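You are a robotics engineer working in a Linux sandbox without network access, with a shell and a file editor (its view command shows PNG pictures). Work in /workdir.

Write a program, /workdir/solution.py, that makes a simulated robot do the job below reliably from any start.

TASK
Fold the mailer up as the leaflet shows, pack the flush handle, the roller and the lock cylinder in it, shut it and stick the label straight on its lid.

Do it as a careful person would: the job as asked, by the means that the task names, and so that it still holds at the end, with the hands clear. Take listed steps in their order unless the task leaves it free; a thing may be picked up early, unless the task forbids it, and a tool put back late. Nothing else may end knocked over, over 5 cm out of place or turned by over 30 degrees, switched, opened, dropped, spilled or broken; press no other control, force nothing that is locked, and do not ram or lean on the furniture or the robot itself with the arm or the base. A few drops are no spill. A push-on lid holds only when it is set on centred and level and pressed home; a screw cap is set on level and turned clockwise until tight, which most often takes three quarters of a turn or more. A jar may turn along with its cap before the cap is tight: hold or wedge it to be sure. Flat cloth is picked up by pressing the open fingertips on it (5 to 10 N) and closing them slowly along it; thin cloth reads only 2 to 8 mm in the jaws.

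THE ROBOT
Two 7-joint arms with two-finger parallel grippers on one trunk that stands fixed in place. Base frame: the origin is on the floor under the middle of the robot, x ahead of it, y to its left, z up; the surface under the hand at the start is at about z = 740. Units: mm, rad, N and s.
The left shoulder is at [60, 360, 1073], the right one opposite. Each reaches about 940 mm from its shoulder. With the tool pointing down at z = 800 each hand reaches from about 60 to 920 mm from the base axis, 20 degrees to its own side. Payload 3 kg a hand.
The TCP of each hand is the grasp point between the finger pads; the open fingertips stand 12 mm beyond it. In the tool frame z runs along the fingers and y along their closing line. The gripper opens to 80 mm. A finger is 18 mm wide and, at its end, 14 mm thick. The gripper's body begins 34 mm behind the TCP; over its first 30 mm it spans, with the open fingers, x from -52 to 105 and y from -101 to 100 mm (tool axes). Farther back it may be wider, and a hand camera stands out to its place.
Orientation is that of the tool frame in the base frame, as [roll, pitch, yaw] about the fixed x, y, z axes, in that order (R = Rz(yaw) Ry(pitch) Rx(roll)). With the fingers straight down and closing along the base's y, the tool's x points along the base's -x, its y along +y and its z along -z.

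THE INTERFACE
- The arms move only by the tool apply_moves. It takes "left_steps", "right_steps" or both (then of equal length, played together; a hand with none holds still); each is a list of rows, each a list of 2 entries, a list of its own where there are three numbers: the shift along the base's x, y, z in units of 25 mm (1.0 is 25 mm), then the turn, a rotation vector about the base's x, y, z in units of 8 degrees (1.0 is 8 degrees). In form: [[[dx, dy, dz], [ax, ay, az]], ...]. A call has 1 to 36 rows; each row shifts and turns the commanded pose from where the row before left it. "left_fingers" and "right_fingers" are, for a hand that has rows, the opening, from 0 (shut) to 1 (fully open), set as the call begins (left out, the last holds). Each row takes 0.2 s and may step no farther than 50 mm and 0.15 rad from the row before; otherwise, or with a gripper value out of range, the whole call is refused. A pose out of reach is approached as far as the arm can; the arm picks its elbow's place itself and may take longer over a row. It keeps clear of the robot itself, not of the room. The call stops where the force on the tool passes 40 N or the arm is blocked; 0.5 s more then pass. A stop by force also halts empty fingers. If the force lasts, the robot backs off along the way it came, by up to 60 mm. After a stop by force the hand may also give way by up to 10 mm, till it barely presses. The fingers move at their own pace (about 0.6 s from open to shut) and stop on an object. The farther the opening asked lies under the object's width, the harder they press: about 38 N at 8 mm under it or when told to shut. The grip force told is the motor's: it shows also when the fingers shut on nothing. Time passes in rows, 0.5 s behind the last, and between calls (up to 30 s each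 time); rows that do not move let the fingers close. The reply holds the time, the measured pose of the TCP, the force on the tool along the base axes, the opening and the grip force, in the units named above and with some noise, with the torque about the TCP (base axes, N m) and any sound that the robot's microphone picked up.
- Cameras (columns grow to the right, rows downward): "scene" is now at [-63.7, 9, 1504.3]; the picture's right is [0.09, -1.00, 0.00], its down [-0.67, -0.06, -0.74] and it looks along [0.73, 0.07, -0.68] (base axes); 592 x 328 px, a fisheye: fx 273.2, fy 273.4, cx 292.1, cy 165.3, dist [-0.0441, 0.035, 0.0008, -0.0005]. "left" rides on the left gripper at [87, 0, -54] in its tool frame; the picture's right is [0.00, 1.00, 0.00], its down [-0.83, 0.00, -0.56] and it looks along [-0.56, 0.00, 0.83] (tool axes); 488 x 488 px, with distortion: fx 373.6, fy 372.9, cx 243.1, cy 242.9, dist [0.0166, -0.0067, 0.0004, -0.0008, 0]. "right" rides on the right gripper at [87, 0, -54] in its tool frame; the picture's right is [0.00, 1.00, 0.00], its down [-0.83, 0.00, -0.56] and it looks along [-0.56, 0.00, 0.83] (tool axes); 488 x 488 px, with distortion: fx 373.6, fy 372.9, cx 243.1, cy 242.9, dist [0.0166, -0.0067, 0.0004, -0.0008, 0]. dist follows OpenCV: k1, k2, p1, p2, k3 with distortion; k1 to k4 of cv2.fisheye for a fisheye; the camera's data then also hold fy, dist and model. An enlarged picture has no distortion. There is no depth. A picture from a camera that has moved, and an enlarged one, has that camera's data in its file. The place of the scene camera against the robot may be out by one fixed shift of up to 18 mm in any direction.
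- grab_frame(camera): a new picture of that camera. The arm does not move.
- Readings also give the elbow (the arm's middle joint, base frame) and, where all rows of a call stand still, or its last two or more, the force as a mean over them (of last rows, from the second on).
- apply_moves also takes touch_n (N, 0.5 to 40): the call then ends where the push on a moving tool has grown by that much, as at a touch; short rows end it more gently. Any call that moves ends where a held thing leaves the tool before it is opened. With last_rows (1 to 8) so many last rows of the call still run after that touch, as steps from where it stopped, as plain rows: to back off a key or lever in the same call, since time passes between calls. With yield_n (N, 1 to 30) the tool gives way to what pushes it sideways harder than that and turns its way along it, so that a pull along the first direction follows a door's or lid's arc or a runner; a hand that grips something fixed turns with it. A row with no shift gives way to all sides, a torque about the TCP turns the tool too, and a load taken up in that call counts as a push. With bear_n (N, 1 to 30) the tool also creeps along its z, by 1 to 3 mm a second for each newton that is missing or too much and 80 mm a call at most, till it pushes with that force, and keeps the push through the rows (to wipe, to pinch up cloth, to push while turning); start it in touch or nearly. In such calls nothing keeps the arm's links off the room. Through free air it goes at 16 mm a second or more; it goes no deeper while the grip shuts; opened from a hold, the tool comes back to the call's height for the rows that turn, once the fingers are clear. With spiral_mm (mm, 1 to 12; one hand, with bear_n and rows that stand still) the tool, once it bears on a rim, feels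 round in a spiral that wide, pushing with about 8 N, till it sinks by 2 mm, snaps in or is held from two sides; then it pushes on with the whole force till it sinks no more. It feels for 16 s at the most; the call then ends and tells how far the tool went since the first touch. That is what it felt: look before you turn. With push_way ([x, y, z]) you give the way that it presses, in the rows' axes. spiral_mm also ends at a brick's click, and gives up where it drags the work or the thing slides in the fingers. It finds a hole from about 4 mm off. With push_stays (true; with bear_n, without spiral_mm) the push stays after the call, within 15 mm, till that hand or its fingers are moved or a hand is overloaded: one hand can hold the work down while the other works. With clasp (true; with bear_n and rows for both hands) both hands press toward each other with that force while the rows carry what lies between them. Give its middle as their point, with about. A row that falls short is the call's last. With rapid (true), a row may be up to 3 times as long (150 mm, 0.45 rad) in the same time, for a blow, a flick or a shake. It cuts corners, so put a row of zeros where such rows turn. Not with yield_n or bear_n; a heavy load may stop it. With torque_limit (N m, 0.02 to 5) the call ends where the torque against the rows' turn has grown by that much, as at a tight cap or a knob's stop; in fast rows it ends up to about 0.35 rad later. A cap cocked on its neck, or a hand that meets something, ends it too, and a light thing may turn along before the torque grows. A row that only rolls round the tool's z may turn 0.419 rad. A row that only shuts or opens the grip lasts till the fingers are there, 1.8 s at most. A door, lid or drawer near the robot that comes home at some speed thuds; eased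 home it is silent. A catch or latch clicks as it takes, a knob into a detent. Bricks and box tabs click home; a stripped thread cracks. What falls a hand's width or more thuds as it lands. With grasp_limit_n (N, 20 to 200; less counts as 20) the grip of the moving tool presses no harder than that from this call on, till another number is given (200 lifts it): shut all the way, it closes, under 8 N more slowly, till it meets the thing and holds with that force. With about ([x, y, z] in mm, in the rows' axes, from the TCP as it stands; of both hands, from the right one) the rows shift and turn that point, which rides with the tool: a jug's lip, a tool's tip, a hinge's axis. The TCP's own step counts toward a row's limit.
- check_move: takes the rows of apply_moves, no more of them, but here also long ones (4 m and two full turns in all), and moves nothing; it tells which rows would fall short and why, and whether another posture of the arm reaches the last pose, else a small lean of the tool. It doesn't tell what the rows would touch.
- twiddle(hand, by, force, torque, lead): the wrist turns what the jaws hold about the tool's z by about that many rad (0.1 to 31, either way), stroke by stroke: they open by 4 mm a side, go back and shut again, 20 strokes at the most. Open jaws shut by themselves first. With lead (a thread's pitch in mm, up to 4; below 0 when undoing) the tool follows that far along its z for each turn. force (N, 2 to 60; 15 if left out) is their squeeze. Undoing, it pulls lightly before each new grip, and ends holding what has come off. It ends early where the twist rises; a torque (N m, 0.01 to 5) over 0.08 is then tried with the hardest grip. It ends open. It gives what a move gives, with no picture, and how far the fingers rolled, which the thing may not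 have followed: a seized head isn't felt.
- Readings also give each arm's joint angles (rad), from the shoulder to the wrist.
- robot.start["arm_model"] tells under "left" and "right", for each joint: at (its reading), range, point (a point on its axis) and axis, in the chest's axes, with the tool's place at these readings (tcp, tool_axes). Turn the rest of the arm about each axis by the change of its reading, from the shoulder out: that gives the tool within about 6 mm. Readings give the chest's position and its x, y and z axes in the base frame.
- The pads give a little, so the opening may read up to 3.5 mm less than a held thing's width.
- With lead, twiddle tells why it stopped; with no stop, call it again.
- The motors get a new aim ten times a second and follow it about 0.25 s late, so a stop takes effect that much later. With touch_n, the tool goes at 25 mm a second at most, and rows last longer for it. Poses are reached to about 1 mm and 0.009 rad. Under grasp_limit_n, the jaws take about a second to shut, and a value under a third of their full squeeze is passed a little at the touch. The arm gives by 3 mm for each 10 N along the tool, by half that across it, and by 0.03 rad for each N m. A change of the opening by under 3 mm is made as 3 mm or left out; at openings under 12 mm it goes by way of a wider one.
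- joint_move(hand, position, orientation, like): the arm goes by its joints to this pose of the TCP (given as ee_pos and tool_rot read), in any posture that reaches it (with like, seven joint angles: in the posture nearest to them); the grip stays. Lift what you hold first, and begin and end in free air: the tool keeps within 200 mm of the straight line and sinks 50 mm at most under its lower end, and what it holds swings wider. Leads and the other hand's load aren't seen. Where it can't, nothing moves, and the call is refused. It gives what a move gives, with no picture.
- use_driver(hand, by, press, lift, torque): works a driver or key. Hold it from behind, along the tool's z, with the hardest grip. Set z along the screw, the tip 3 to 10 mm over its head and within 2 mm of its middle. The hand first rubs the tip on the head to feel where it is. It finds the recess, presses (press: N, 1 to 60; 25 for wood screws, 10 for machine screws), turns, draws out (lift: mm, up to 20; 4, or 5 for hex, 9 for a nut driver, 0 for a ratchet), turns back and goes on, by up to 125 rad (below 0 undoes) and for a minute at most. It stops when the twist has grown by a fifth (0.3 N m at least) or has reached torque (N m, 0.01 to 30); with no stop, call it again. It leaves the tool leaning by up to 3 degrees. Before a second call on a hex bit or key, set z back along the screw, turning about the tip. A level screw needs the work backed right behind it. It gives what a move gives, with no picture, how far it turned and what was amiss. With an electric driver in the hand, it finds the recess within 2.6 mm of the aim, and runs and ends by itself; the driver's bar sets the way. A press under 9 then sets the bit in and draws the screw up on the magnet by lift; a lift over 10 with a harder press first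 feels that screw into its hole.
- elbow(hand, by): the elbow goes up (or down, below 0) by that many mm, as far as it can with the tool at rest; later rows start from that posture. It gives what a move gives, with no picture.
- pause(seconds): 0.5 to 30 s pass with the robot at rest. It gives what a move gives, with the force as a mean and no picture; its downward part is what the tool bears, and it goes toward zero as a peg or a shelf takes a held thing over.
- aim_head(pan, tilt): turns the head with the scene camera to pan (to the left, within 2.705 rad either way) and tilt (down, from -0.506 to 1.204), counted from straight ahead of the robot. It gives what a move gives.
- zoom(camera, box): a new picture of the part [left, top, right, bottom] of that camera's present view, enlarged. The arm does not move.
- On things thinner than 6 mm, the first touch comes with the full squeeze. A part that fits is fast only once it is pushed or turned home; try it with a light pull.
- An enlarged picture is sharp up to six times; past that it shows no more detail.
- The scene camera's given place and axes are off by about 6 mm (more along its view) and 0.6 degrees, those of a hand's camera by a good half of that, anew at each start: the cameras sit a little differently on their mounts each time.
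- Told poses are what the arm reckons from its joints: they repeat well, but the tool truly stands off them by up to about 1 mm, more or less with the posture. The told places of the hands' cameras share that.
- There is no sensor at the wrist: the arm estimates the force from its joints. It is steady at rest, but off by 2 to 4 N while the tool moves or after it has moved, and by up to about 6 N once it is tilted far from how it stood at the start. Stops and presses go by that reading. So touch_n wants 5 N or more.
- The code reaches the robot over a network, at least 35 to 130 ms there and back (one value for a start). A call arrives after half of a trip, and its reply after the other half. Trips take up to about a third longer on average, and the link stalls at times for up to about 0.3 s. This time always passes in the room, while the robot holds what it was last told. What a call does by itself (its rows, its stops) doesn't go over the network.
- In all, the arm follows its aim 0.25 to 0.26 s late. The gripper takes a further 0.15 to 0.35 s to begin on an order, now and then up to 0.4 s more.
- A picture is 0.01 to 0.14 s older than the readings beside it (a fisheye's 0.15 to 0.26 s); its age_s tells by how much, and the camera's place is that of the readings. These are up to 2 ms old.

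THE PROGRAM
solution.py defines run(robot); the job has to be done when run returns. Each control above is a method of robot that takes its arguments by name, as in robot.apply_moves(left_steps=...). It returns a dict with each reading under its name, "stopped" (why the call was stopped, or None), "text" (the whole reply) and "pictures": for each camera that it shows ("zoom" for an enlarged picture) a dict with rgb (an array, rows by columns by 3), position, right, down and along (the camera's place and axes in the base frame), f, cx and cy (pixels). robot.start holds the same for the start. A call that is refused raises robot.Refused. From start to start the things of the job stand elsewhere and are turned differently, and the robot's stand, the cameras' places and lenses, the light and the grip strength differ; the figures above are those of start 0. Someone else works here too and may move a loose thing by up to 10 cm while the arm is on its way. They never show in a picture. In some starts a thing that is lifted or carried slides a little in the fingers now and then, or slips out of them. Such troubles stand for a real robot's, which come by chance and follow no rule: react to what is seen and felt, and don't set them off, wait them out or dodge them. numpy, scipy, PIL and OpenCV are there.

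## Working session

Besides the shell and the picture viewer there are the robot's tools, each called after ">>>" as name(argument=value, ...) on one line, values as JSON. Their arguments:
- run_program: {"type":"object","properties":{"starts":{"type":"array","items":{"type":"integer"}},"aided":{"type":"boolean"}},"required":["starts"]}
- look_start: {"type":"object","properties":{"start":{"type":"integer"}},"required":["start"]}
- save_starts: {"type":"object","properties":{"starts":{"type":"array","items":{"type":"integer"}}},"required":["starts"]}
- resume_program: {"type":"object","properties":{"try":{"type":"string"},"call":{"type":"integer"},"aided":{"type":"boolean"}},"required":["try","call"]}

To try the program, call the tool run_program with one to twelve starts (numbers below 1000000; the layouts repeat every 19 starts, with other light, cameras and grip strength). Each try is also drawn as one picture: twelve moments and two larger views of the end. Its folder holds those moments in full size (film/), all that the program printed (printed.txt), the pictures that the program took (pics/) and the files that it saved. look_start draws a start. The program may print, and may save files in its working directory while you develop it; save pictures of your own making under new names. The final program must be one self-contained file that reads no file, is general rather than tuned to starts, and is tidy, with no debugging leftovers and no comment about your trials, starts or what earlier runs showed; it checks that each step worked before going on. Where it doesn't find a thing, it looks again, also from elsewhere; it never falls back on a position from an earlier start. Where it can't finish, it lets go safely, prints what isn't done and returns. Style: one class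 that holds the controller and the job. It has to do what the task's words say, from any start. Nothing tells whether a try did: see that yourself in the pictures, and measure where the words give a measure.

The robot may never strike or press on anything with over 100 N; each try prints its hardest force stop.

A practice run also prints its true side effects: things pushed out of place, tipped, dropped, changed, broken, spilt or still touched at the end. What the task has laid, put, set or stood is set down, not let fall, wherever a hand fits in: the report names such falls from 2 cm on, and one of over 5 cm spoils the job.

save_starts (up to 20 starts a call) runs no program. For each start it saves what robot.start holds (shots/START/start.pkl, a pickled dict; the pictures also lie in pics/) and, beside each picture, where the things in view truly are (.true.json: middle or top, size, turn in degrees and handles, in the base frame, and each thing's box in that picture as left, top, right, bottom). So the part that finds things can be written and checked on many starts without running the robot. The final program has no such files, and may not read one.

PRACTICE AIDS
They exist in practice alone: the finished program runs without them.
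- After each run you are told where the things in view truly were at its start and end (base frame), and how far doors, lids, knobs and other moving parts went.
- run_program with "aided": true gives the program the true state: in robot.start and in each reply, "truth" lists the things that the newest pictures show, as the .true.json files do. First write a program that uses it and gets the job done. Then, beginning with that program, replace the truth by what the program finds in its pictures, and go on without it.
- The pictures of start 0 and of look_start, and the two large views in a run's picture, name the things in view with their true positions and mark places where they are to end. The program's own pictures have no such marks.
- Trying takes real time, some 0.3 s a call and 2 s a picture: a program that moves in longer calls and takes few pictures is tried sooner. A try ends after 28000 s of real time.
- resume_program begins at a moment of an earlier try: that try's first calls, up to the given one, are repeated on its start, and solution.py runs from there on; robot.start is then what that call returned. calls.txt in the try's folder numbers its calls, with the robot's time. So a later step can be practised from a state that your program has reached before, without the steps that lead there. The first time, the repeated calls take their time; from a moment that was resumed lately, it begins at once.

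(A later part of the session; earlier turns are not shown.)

```bash
cd /workdir && cat src/e_open.py
```

```text
    # ---- taking stock

    def view_from(self, hand, target, rot, distance):
        """A picture by a hand's camera that looks at a point from a distance."""
        self.travel({hand: at(target, rot, CAMERA_PLACE + distance * CAMERA_VIEW)})
        return self.picture(hand)

    def survey(self):
        """Find the flat blank, and measure on it how the three cameras sit on their mounts."""
        mounts = {(hand, i): 3.5 if i < 3 else 0.35 for hand in HANDS for i in range(6)}
        head = {('scene', i): 20 if i < 3 else 0.8 for i in range(6)}
        place = {'x': 10, 'y': 10, 'yaw': 4}
        self.state.update(dict.fromkeys([*mounts, *head], 0.0))
        self.take(self.robot.aim_head(pan=-0.1, tilt=0.95))
        self.park(*HANDS)
        self.overview = self.picture('scene')
        self.learn_tint(self.overview)
        found = self.search_mailer(self.overview, range(0, 360, 5))
        views = []
        for hand in HANDS:
            for roll in (-55, 55):
                self.work_in(*self.placed([0, 50, 0], self.mailer_place())[:2], -90)
                views.append(self.view_from(hand, (0, 0, 0), turn('z', roll * SIDE[hand]) * turn('x', -20) * ACROSS, 420))
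                if roll < 0:
                    self.learn_tint(views[-1])
                    found = self.search_mailer(views[-1], self.state['yaw'] + (vec(-4, 0, 4) if found else np.arange(0, 360, 5)))
            self.park(hand)
        self.fit(views, {**place, **mounts}, (14, 8, 4, 2))
        true = dict(self.state)
        views.append(self.mailer_picture(70))
        self.search_mailer(views[-1], [true['yaw']])
        shift = vec(true['x'] - self.state['x'], true['y'] - self.state['y'], 0) @ views[-1]['axes']
        self.state = {**true, **{('scene', i): shift[i] for i in range(3)}}
        self.fit(views[-1:], head, (14, 8, 4))
        self.fit(views, {**place, **mounts, **head}, (3, 2, 2))
        if min(self.fit([view], {'x': 0.1}, (3,)) for view in views) < 0.6:
            raise Trouble('the pictures do not agree on the blank')
        self.learn_backdrop(self.table_picture())

    def look(self, changed=(), more=()):
        """Measure where the mailer is and how it is folded, with more pictures if there are any."""
        before = dict(self.state)
        if self.measure([self.mailer_picture(), *more], changed) < 0.62:
            self.search_mailer(self.mailer_picture(160), before['yaw'] + np.arange(-45, 46, 3))
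            self.state.update({name: before[name] for name in CREASES})
            if self.measure([self.mailer_picture(), *more], changed) < 0.45:
                self.state = before
                raise Trouble('the mailer does not look as it should')
        self.work_on_mailer()

    def unmoved(self):
        """Whether the mailer is where it was, as far as a new picture shows it."""
        before, place = dict(self.state), self.mailer_place()
        view = self.mailer_picture()
        pixels = project(self.corrected(view), rim_points(panel_frames(self.state)))[0]
        if sample(np.uint8(view['hidden']), pixels[None]).mean() > 0.8:
            return True
        share = self.fit([view], {'x': 5, 'y': 5, 'yaw': 2}, (10, 5, 3))
        drift = apart(self.mailer_place(), place)
        self.state = before
        return share > 0.55 and drift < 5

    def approach(self, paths, jaws=None):
        """Travel to the mailer; unless another hand holds it, see that it is still there."""
        self.travel(paths, jaws)
        if all(hand in paths or self.parked(hand) for hand in HANDS) and not self.unmoved():
            place = self.mailer_place()
            self.park(*paths)
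            self.look()
            if apart(self.mailer_place(), place) > 15:
                raise Trouble('the mailer has been moved')
            self.travel(paths)

    def table_picture(self):
        return self.picture('scene', corners((220, -620, TABLE), (840, 440, TABLE)))

    def seek(self, name, find, hand):
        """Look for a thing with the head's camera, then with a hand's from several places."""
        self.park(*HANDS)
        place = find(self.table_picture())
        for x, y in ((450, 320), (680, 320), (500, 0)):
            if place is None:
                point, rot = self.to_work((vec(x, -SIDE[hand] * y, TABLE), turn('y', 20) * NEUTRAL))
                place = find(self.view_from(hand, point, rot, 420))
                self.park(hand)
        if place is None:
            raise Trouble(f'the {name} is not in sight')
        return place

    def seek_label(self):
        self.label = self.seek('label', partial(self.find_label, height=LABEL_HEIGHT), 'right')

    def seek_item(self, name):
        self.items[name] = self.seek(name, partial(self.find_item, name=name, allowed=self.open_ground()), 'left')

    def find_things(self):
        """Find the label and the items, and map the free part of the table."""
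        self.seek_label()
        self.overview = self.picture('scene')
        self.map_table(self.overview)
        for name in ITEMS:
            self.seek_item(name)
        self.map_table(self.overview)

    def open_ground(self):
        """The spots where an item may lie: on the table or in small gaps of its free part."""
        ground = np.uint8(self.room > -22) & (MAP[..., 0] > self.edge)
        feeder = np.zeros(ground.shape, np.uint8)
        self.paint(feeder, self.placed(corners((-70, -55, 0), (70, 110, 0)), self.label))
        return ground & (1 - feeder)

    # ---- making room

    def make_room(self):
        """Clear the blank's way, and turn it so that its lid points away from the robot."""
        self.find_things()
        way, self.work = self.plan_places()
        self.clear_way(way, self.work)
        self.slide_blank(way)
        if apart(self.mailer_place(), way[-1]) > 20:
            raise Trouble('the blank did not get to its place')

    def hand_room(self, pose):
        """How far a hand that works low down keeps from the things that must stay."""
        position, rot = pose
        return self.least(self.head_room, position + rot.apply(HAND_POINTS))

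    def best_place(self, places, needs, cost):
        """Of places for the mailer, a cheap one that leaves room for it and the hands."""
        def worth(place):
            room = min(self.least(self.room, self.placed(BLANK_POINTS, place)),
                       self.least(self.head_room, self.placed(needs, place)))
            return 20 * min(room, 10) - cost(place)
        return max(places, key=worth)

    def plan_places(self):
        """Choose where the first fold is made, where the rest, and the blank's way there."""
        start = self.mailer_place()
        front = self.edge + 84
        places = [vec(x, y, -90) for x in np.arange(front, max(front, 475) + 1, 10) for y in range(-200, 141, 10)]
        work = self.best_place(places, WORK_LANES, lambda p: abs(p[0] - 470) + 0.5 * abs(p[1] + 30))
        places = [vec(max(work[0] + dx, front), y, yaw) for dx in (-40, 0, 40) for y in range(-160, 171, 10)
                  for yaw in range(-120, -59, 10)]
        if abs(wrap(start[2] + 90)) < 30 and start[0] > work[0] - 45:
            places.append(start)
        stage = self.best_place(places, SQUEEZE_LANES, lambda p: 0.5 * (
            np.linalg.norm(p[:2] - work[:2]) + 3 * abs(p[2] + 90) + 120 * (p is not start)))
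        if stage is start:
            return [start], work
        first, last = (vec(*self.placed(PIVOT, place)[:2], place[2]) for place in (start, stage))
        last[2] = first[2] + wrap(last[2] - first[2])
        vias = [first[:2] + (dx, dy) for dx in range(-120, 121, 20) for dy in range(-120, 161, 20)]
        ways = [[first, last]] + [[first, vec(*via, first[2]), vec(*via, last[2]), last]
                                  for via in vias if via[0] > self.edge + 130]

        def worth(way):
            room = np.array([self.least(self.room, self.placed(BLANK_POINTS, p)) for p in self.along(way)])
            length = np.linalg.norm(np.diff(way, axis=0)[:, :2], axis=1).sum()
            return 20 * min(room.min(), room[0], 14) + 20 * np.minimum(room, 14).mean() - 0.3 * length

        return self.along(max(ways, key=worth)), work

    def along(self, way):
        """The places of the blank as its pivot goes through some places, in short steps."""
        steps = [way[0]]
        for start, end in zip(way, way[1:]):
            count = int(np.ceil(max(np.linalg.norm((end - start)[:2]) / 20, abs(end[2] - start[2]) / 5)))
            steps += list(np.linspace(start, end, count + 1)[1:])
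        return [vec(*self.placed(-PIVOT, step)[:2], step[2]) for step in steps]

    def grasps(self, name, place):
        """The two ways to take an item that lies at a place, as poses of the base frame."""
        _, lengthwise, offset = GRIPS[name]
        poses = []
        for half in (0, 180):
            camera = turn('z', place[2] + half + 90 * lengthwise).apply([1, 0, 0])
            poses.append(at(vec(*place[:2], TABLE + 5) + offset * camera, axes([0, 0, -1], camera)))
        return sorted(poses, key=lambda pose: pose[1].apply([1, 0, 0]) @ vec(1, -0.4, 0))

    def finger_room(self, name, pose):
        """How far the open fingers keep from the other items when they take one."""
        half = min(GRIPS[name][0] + 16, 80) / 2
        fingers = pose[0] + pose[1].apply([(x, s * y, 0) for x in (-10, 0, 10)
                                          for y in (half, half + 8, half + 16) for s in (-1, 1)])
        gaps = [100.0]
        for other, place in self.items.items():
            if other != name:
                local = turn('z', -place[2]).apply(fingers - (*place[:2], 0))[:, :2]
                gaps.append((np.abs(local) - item_extent(other)).max(1).min())
        return min(gaps)

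    def clear_way(self, way, work):
        """Move aside the items that lie where the blank or the hands will pass."""
        taken = np.zeros(MAP.shape[:2], np.uint8)
        for place in way + list(np.linspace(way[-1], vec(*work[:2], way[-1][2] + wrap(work[2] - way[-1][2])), 6)):
            self.paint(taken, self.placed(BLANK, place))
        self.paint(taken, self.placed(corners((-295, -25, 0), (295, 25, 0)), way[-1]))
        self.paint(taken, self.placed(corners((-300, -45, 0), (300, 30, 0)), work))
        self.paint(taken, self.placed(corners((-215, 0, 0), (215, 190, 0)), work))
        apart = CELL * cv2.distanceTransform(1 - taken, cv2.DIST_L2, 5)

        def distance(field, name, place):
            x, y = item_extent(name)
            return self.least(field, self.placed([(u, v, 0) for u in (-x, 0, x) for v in (-y, y)], place))

        def ease(name, place):
            return max(min(self.finger_room(name, pose), self.hand_room(pose))
                       for pose in self.grasps(name, place))

        def worth(name, place):
            if min(distance(apart, name, place), distance(self.room, name, place) + 6) < 14:
                return -np.inf
            x, y = item_extent(name)
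            others = [np.linalg.norm(self.placed([(u, 0, 0) for u in (-x, 0, x)], place)[:, None]
                                     - self.placed([(u * item_extent(n)[0], 0, 0) for u in (-1, 0, 1)], p), axis=-1).min()
                      for n, p in self.items.items() if n != name]
            stretch = np.linalg.norm(place[:2] - (60, 360))
            return (8 * min(ease(name, place), 12) + 8 * min(*others, 75) + 3 * min(distance(apart, name, place), 30)
                    - 3 * max(380 - stretch, stretch - 660, 0) - 0.2 * np.linalg.norm(place[:2] - self.items[name][:2]))

        for _ in range(2 * len(ITEMS)):
            blocking = [name for name, place in self.items.items() if distance(apart, name, place) < 10]
            if not blocking:
                return
            name = max(blocking, key=lambda n: min(ease(n, self.items[n]), 10) + 0.01 * self.items[n][0])
            spots = [vec(x, y, yaw) for x in np.arange(self.edge + 40, 800, 20)
                     for y in np.arange(work[1], 460, 15) for yaw in range(0, 180, 30)]
            self.set_aside(name, max(spots, key=lambda spot: worth(name, spot)))
        raise Trouble('items are still in the way of the blank')

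    def locate(self, name):
        """Find an item anew with the left hand's camera; returns how far off it was."""
        before = self.items[name]
        near = np.linalg.norm(MAP - before[:2], axis=-1) < 130
        place = self.find_item(self.picture('left'), name, near & self.open_ground())
        if place is None:
            self.seek_item(name)
            return np.inf
        self.items[name] = place
        return max(np.linalg.norm((place - before)[:2]), abs(wrap((place - before)[2], 180)))

    def pick(self, name, onward):
        """Take an item off the table with the left hand, which then is to go on along a path."""
        width = GRIPS[name][0]
        opening = min(width + 16, 80)

        def path(pose):
            return [shifted(pose, dz=100), pose, *onward(pose)]

        def nearest():
            return min(map(self.to_work, self.grasps(name, self.items[name])),
                       key=lambda pose: (pose[1] * self.now('left')[1].inv()).magnitude())

        for _ in range(6):
            grasp = max(self.grasps(name, self.items[name]), key=lambda pose: (
                min(self.finger_room(name, pose), self.hand_room(pose), 2)
                + 10 * self.best_ease('left', path(self.to_work(pose)))))
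            self.travel({'left': path(self.to_work(grasp))}, {'left': opening})
            if self.locate(name) > 15:
                continue
            self.move({'left': shifted(nearest(), dz=40)})
            if self.locate(name) > 5:
                continue
            pose = nearest()
            self.move({'left': shifted(pose, dz=18)}, step=20)
            if self.move({'left': pose}, step=8, strict=False):
                self.move(jaws={'left': 0}, wait=3)
                if abs(self.opening('left') - width) < 3 or abs(self.opening('left') - 2 * item_extent(name)[1]) < 9:
                    self.taken = pose
                    return self.carry([shifted(pose, dz=30)], 15)
            self.let_go('left', opening, 60)
        raise Trouble(f'the {name} could not be taken')

    def carry(self, path, step=25):
        self.move({'left': path}, step=step, spin=0.1)
        if self.opening('left') < 10:
            raise Trouble('the item slipped out of the fingers')

    def set_down(self, pose):
        """Lower the item in hand until it is there or touches something."""
        self.move({'left': pose}, step=8, strict=False, touch_n=12)
        if self.now('left')[0][2] > pose[0][2] + 22:
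            raise Trouble('something is in the way of the item')
        self.taken = None

    def set_aside(self, name, spot):
        def onward(pose):
            goals = [goal for goal in self.grasps(name, spot)
                     if min(self.finger_room(name, goal), self.hand_room(goal)) > 2] or self.grasps(name, spot)
            goal = self.to_work(goals[0])
            return self.route(shifted(pose, dz=30), shifted(goal, dz=30), 30)

        self.pick(name, onward)
        path = onward(self.taken)
        self.carry(path)
        self.set_down(shifted(path[-1], dz=-29))
        self.items[name] = spot
        self.let_go('left', min(GRIPS[name][0] + 16, 80), 95)
        self.locate(name)

    def cage_pose(self, place, corner, roll, gap=0.0, dz=1.2):
        """Shut fingertips in a corner between an ear and a side flap of the blank at a place."""
        half = (14, 9) if roll % 180 == 0 else (9, 14)
        point = (corner[0] * (156 + half[0] + gap), corner[1] * (57.5 + half[1] + gap), dz)
        return self.seen_from(place, at(point, turn('z', roll) * ACROSS))

    def cages(self, way):
        """Ways to hold the blank by two opposite corners and how far each takes it, the best first."""
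        options = []
        for corner in itertools.product((-1, 1), repeat=2):
            line = np.degrees(np.arctan2(70 * corner[1], 168 * corner[0]))
            places = list(itertools.takewhile(lambda place: abs(wrap(place[2] + line - 90)) < 73, way))
            grips, eases = {}, {}
            for hand, own in zip(HANDS, (corner, (-corner[0], -corner[1]))):
                eases[hand] = np.zeros((4, len(places)))
                grips[hand] = [(own, roll) for roll in (0, 90, 180, 270)]
                for row, grip in zip(eases[hand], grips[hand]):
                    path = list(itertools.takewhile(lambda pose: self.hand_room(self.to_base(pose)) > 4,
                                                    (self.cage_pose(place, *grip) for place in places)))
                    if len(path) > 1:
                        row[:len(path)] = np.max([self.eases(hand, path, posture) for posture in POSTURES[:4]], 0)
            for last in range(1, len(places)):
                ease = min(*(eases[hand][:, last].max() for hand in HANDS), 0.85)
                if ease > 0.25 and (last % 3 == 0 or last == len(places) - 1):
                    options.append((last / (len(way) - 1) + 0.3 * (last == len(way) - 1) + 2 * ease, last,
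                                    {hand: grips[hand][eases[hand][:, last].argmax()] for hand in HANDS}))
        return [option[1:] for option in sorted(options, key=lambda option: -option[0])]

    def slide_blank(self, way):
        """Slide the flat blank along its way, caught between the fingertips of both hands."""
        def poses(places, gap, dz=1.2):
            return {hand: [self.cage_pose(place, *grips[hand], gap, dz) for place in places] for hand in HANDS}

        self.park(*HANDS)
        self.look()
        while len(way) > 1:
            if apart(self.mailer_place(), way[0]) > 25:
                raise Trouble('the blank is off its way')
            way = [self.mailer_place(), *way[1:]]
            for last, grips in self.cages(way)[:8]:
                paths = {hand: poses(way[:1], 6, 60)[hand] + poses(way[:last + 1], 0)[hand] for hand in HANDS}
                if all(self.suit(*pair) for pair in paths.items()) and self.can_reach(paths):
                    break
            else:
                raise Trouble('the hands cannot get round the blank')
            self.approach(paths, dict.fromkeys(HANDS, 0))
            self.move(poses([self.mailer_place()], 6, 10), step=20)
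            self.move(poses([self.mailer_place()], 6), step=4)
            self.move(poses([self.mailer_place()], 2), step=4)
            self.move(poses(way[1:last + 1], 2), step=10, spin=0.06, wait=1)
            way = way[last:]
            self.move(poses(way[:1], 7), step=4)
            self.move(poses(way[:1], 7, 60), step=20)
            self.state.update(x=way[0][0], y=way[0][1], yaw=wrap(way[0][2]))
            self.park(*HANDS)
            self.look()
```

```bash
cd /workdir && cat src/f_fold.py
```

```text
    # ---- folding the tray

    def pinch(self, hand, path, opening=36, distance=70):
        """Come at a panel along the fingers and shut them on it, at the first pose of a path."""
        path = listed(path)
        self.approach({hand: [back(path[0], distance), *path]}, {hand: opening})
        self.move({hand: path[0]}, step=20)
        self.move(jaws={hand: 0}, wait=2)
        self.check_grip(hand)

    def check_grip(self, *hands):
        if not all(0.8 < self.opening(hand) < 9 for hand in hands):
            raise Trouble('the card is not in the fingers')

    def overbend(self, hand, there, home, hold, opening=36, distance=70):
        """Pinch a panel, bend it too far, hold it so for some rows, and lead it to where it rests."""
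        self.pinch(hand, there + home, opening, distance)
        self.move({hand: there[1:]}, wait=hold)
        self.check_grip(hand)
        self.move({hand: home}, wait=1)
        self.let_go(hand, 28, distance)

    def raise_flap(self, hand, name):
        """Bend up one of two opposite flaps.

        The back of a finger presses on the flap's edge and lifts it by friction, while the other
        hand stems against the push: at the other flap's edge, or holding it if it stands already.
        """
        length, y, top, opening, last_tilt, lean = FLAPS[name]
        crease, other = PANELS[f'right {name}'][1][0], OTHER[hand]
        lean_rot = turn('x', -lean) * ACROSS
        flat = self.state[f'{other} {name}'] < 45

        def finger(side, x, z, tilt=0):
            s = SIDE[side]
            return at((s * x, y, z + 4), turn('y', s * tilt) * lean_rot,
                      (-5 * np.sign(lean), s * (opening / 2 + 14), 8))

        def overlap(angle):
            return np.interp(angle, (0, 20, 33, 45, 60, 90), (4.2, 3.9, 3.4, 2.3, 1.5, 1))

        def arc(angle):
            if angle < 90:
                below = np.interp(angle, (0, 20, 33, 45, 60), (-0.7, 0, 3, 8, 11))
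                return finger(hand, crease + length * cos(angle) + 1.5 * sin(angle) - overlap(angle),
                              length * sin(angle) - below)
            return finger(hand, crease + (length - 12) * cos(angle) + 1.5 * sin(angle) - 1,
                          1.5 + (length - 12) * sin(angle) - 1.5 * cos(angle), min(angle - 90, last_tilt))

        def brace(by):
            if flat:
                return finger(other, crease + length - by, 0.7)
            return at((SIDE[other] * (crease - by), y + 2, 14), lean_rot)

        start = min(self.state[f'{hand} {name}'], 75) * (self.state[f'{hand} {name}'] > 4)
        near = shifted(arc(start), SIDE[hand] * 11)
        paths = {hand: [shifted(near, dz=11), near, arc(45), arc(top)],
                 other: [shifted(brace(-8), dz=11) if flat else back(brace(0), 60), brace(0)]}
        self.approach(paths, {hand: opening, other: opening if flat else 36})
        self.move({hand: near, other: brace(-7 * flat)}, step=3 if flat else 12)
        if not flat:
            self.move(jaws={other: 0}, wait=2)
            self.check_grip(other)
        for angles, step, wait in (((0,), 3, 1), ((10, 20), 2.5, 0), ((26, 33, 39, 45, 52, 60, 75, 90), 4, 0),
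                                   (np.linspace(90, top, 8)[1:], 8, 50), (np.linspace(top, 100, 5)[1:], 12, 0)):
            angles = np.maximum(angles, start)
            self.move({hand: [arc(angle) for angle in angles], other: [brace(overlap(angle)) for angle in angles]},
                      step=step, wait=wait)
        self.state.update({f'{hand} {name}': 88, **({f'{hand} top': 6} if name == 'inner' else {})})
        self.move({hand: [finger(hand, crease + 12, length), finger(hand, crease + 20, 100)]}, step=12)
        self.let_go(other, max(opening, 24), 70)

    def rock_forward(self):
        """Carry the blank to its place by the inner walls, and press it down on its front wall.

        It is stood on that wall's edge, so that the push goes through the fingers and doesn't
        twist it in them. As it rises it is moved away from the trunk, which would cramp the wrists.
        """
        start, bent = self.mailer_place(), max(self.state['front'], 0)
        work = vec(*self.work[:2], start[2] + wrap(self.work[2] - start[2]))

        def grips(tilt=0.0, slope=0.0, lift=0.0, place=work):
            share = np.interp(tilt, (20, 70), (0, 1))
            shift = (share * np.clip(work[1], -40, 40), share * (max(510, self.edge + 122) - work[0]) - 59 * (1 - cos(slope)),
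                     59 * sin(slope) - 1.5 * (1 - cos(slope)) + lift)
            poses = [shifted(about((vec(s * 175.5, 25, 42), turn('x', -52) * ACROSS), FRONT_CREASE, turn('x', tilt)), *shift)
                     for s in SIDE.values()]
            return [self.seen_from(place, pose) for pose in poses]

        def paths(pairs):
            return dict(zip(HANDS, map(list, zip(*pairs))))

        carry = [grips(lift=4, place=place) for place in np.linspace(start, work, 5)]
        rise = [grips(tilt, max(tilt - bent, 0), 7) for tilt in np.linspace(0, 72, 10)[1:]]
        press = [grips(*angles, -0.5) for angles in np.linspace((72, 72 - bent), (85, 0), 13)]
        home = [grips(tilt, 0, -min(0.5, tilt / 40)) for tilt in np.linspace(85, 0, 18)[1:]]
        above = [back(pose, 45) for pose in grips(place=start)]
        self.approach(paths([above, *carry, *rise, *press, *home]), dict.fromkeys(HANDS, 36))
        self.move(paths([grips(place=start)]), step=20)
        self.move(jaws=dict.fromkeys(HANDS, 0), wait=2)
        self.check_grip(*HANDS)
        self.move(paths(carry), step=20, spin=0.05)
        self.state.update(x=work[0], y=work[1], yaw=wrap(work[2]))
        self.move(paths(rise), step=25)
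        self.move(paths(press), step=6, wait=50)
        self.state['front'] = 47
        self.move(paths(home), step=15, wait=1)
        self.move(jaws=dict.fromkeys(HANDS, 30), wait=2, loose=True)
        self.move(paths([grips(lift=70)]), step=20)

    def bend_front_wall(self):
        """Pinch the front wall by its top edge and bend it inward as far as the hand can go.

        The hand leans toward the trunk at first, which the arm from the far side does best.
        """
        hand = 'left' if self.state['y'] < 0 else 'right'
        x = -SIDE[hand] * np.clip(100 - abs(self.state['y']), 30, 70)

        def pose(angle):
            up = vec(0, -cos(angle), sin(angle))
            return at(FRONT_CREASE + (x, 0, 0) + 40.5 * up, axes(-up, (SIDE[hand], 0, 0)))

        self.overbend(hand, [pose(angle) for angle in np.linspace(max(self.state['front'], 55), 126, 12)],
                      [pose(angle) for angle in np.linspace(126, 76, 8)[1:]], 120, distance=35)
        self.state['front'] = 74

    def hold_handle(self, hand):
        """Hold the blank by an inner wall, in a posture that also suits rolling that side up."""
        s = SIDE[hand]
        self.pinch(hand, [about((vec(s * 175.5, 0, 42), ACROSS), (s * 175.2, 0, 2), turn('y', s * 12)),
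                          (vec(s * 150, -8, 50), turn('y', s * 38) * ACROSS), (vec(s * 104, -8, 36), ACROSS)], 44, 60)
        self.state[f'{hand} inner'] = 72

    def hold_front(self, hand, x=68, z=50, lean=30):
        self.pinch(hand, (vec(SIDE[hand] * x, -57.5, z), turn('y', SIDE[hand] * lean) * ALONG[hand]), 30, 60)

    @staticmethod
    def on_ear(hand, end, wall, ear, height, out, slant, dz=0.0):
        """A pinch on an ear (end -1: front, 1: back) while its wall and it stand at these angles."""
        s = SIDE[hand]
        up, inward = vec(0, end * cos(wall), sin(wall)), vec(0, -end * sin(wall), cos(wall))
        along = cos(ear) * vec(s, 0, 0) + sin(ear) * inward
        return (vec(s * 104.8, end * 56.5, 1.5 + dz) + height * up + out * along,
                axes(-cos(slant) * up - sin(slant) * along, cos(slant) * along - sin(slant) * up))

    def crank_front_wall(self):
        """Turn the right front ear outward, and use it as a crank to overbend the front wall."""
        start = self.state['front'], self.state['right front ear']

        def pose(wall, ear):
            return self.on_ear('right', -1, wall, ear, 44, 34, 23, -1.0 * (wall > start[0] + 5))

        way = [(82, -10), (87, -25), (90, -45), (92, -65), (96, -80), *((wall, -96) for wall in np.linspace(105, 145, 8))]
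        self.overbend('right', [pose(*angles) for angles in [start] + way],
                      [pose(*angles) for angles in way[-2:0:-1] + [(85, 0), (85, 20), (85, 0)]], 80)
        self.state.update({'front': 84, 'right front ear': 0})

    def fold_front_ear(self, hand):
        s, wall = SIDE[hand], self.state['front']
        up, inward = vec(0, -cos(wall), sin(wall)), vec(0, sin(wall), cos(wall))

        def pose(angle):
            along = cos(angle) * vec(s, 0, 0) + sin(angle) * inward
            return at(FRONT_CREASE + (s * 104.8, 0, 0) + 39 * along + 27 * up, axes(-up, along))

        self.overbend(hand, [pose(angle) for angle in np.linspace(self.state[f'{hand} front ear'], 138, 20)],
                      [pose(angle) for angle in np.linspace(138, 80, 9)[1:]], 60, distance=75)
        self.state[f'{hand} front ear'] = 80

    def stand_front_wall(self):
        self.hold_handle('left')
        if self.state['front'] < 80 and self.state['right front ear'] < 30:
            self.crank_front_wall()
            self.park('right')
            self.look(('front', 'right front ear'))
            if self.state['front'] < 79:
                raise Trouble('the front wall does not stand upright')
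        self.fold_front_ear('right')
        self.let_go('left', 44, 60)

    def fold_left_ear(self):
        self.hold_handle('right')
        self.fold_front_ear('left')
        self.let_go('right', 44, 60)

    def raise_back_wall(self):
        """Lift the back wall by its left ear, in two grips; the left hand then holds it upright."""
        def first(wall):
            return self.on_ear('left', 1, wall, self.state['left back ear'], 27, 38, 44, -min(1.5, wall / 13))

        def second(share):
            wall, ear = (self.state[name] + (goal - self.state[name]) * share
                         for name, goal in (('back', 90), ('left back ear', 68)))
            return self.on_ear('left', 1, wall, ear, 35, 43, 10, -5 * min(1, 3 * share))

        if self.state['back'] < 18:
            self.overbend('left', [first(wall) for wall in np.linspace(max(self.state['back'], 0), 58, 9)],
                          [first(wall) for wall in np.linspace(58, 33, 5)[1:]], 40)
            self.state['back'] = 26
            self.park('left')
            self.look(('back',))
        path = [second(share) for share in np.linspace(0, 1, 9)]
        self.pinch('left', path, 36, 60)
        self.move({'left': path[1:]}, wait=2)
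        self.check_grip('left')
        self.state.update({'back': 90, 'left back ear': 68})

    def lift_outer_wall(self, hand):
        """With the inner wall in hand, bend the outer wall up so that a finger fits under it."""
        s = SIDE[hand]

        def pose(wall, handle, pull=0.0):
            x = 108.3 + 59 * cos(wall) + 6.9 * cos(wall + 6) + 40.5 * cos(handle) - pull
            z = 1.5 + 59 * sin(wall) + 6.9 * sin(wall + 6) + 40.5 * sin(handle)
            return vec(s * x, 0, z), turn('y', s * (90 - handle)) * ACROSS

        self.move({hand: [pose(wall, 78 + 0.48 * wall, min(2, wall / 7.5))
                          for wall in np.linspace(0, 50, 9)[1:]]}, wait=20)
        self.check_grip(hand)
        self.move({hand: [pose(wall, 102) for wall in np.linspace(50, 27, 4)[1:]]})
        self.let_go(hand, 50, 60)
        self.state[f'{hand} outer'] = 25

    def roll_side(self, hand):
        """Push the outer wall upright and squeeze the inner one down over the ears till it clicks."""
        s = SIDE[hand]

        def pose(x, z, tilt, opening):
            return at((s * x, -8, z), turn('y', s * tilt) * ACROSS, (0, -s * opening / 2, 12))

        def under(wall):
            if wall < 52:
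                return pose(103.7 + 66 * cos(wall), 66 * sin(wall) - 7.6, 38, 80)
            radius = 56 - (wall - 52) / 7.6
            return pose(108.3 + radius * cos(wall) + 1.5 * sin(wall), 1.5 + radius * sin(wall) - 1.5 * cos(wall), 38, 80)

        start = pose(182, 11, 38, 80)
        above = back(shifted(start, dz=10), 70)
        if self.parked(hand):
            self.travel({hand: [above, start, pose(110, 24, 0, 12)]}, {hand: 80})
        self.move({hand: above}, {hand: 80})
        self.move({hand: [back(shifted(start, dz=5), 20), start]}, step=15)
        self.move({hand: [under(wall) for wall in np.linspace(27, 90, 12)]}, step=8)
        self.move({hand: pose(110.8, 52, 38, 44)}, {hand: 44}, step=6, wait=2, loose=True)
        self.move({hand: [pose(110.8, 52, 15, 44), pose(110.8, 46, 0, 44)]}, step=6, spin=0.08, loose=True)
        self.clicks = 0
        self.state.update({f'{hand} outer': 50, f'{hand} top': 40})
        for opening, z in ((37, 38), (30, 31), (23, 27), (17, 25), (12, 24)):
            self.move({hand: pose(110.3, z, 0, opening)}, {hand: opening}, wait=2, strict=False, loose=True)
        for push, opening in ((20, 12), *((20, 0), (26, 10), (30, 0), (30, 13)) * 3):
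            if self.clicks < 2:
                self.take(self.robot.apply_moves(**{hand + '_steps': [[[0] * 3] * 2] * 10, hand + '_fingers': opening / 80},
                                                 bear_n=push, push_stays=True))
        self.settle(hand)
        if self.clicks:
            self.locked |= {'front', 'back', *(f'{hand} {name}' for name in ('outer', 'top', 'inner', 'front ear', 'back ear'))}
            self.state.update(dict.fromkeys(self.locked, 89.5))
        self.move({hand: shifted(self.now(hand), dz=8)}, {hand: 24}, wait=2, strict=False)
        self.move({hand: shifted(self.now(hand), dz=65)}, step=20, strict=False)
        self.settle(hand)
        if not self.clicks:
            raise Trouble(f'the {hand} wall did not click home')

    def fold_right_side(self):
        flat = self.state['right outer'] < 15
        (self.hold_handle if flat else self.hold_front)('right')
        self.raise_back_wall()
        if flat:
            self.lift_outer_wall('right')
        else:
            self.let_go('right', 24)
            self.park('right')
        self.roll_side('right')
        self.let_go('left', 30, 60)
        self.state['left back ear'] = 80

    def fold_left_side(self):
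        self.hold_front('right')
        if self.state['left outer'] < 15:
            self.hold_handle('left')
            self.lift_outer_wall('left')
        self.roll_side('left')
        self.let_go('right', 24)
        self.move({'left': (vec(-160, -8, 150), turn('y', -20) * ACROSS)})
```

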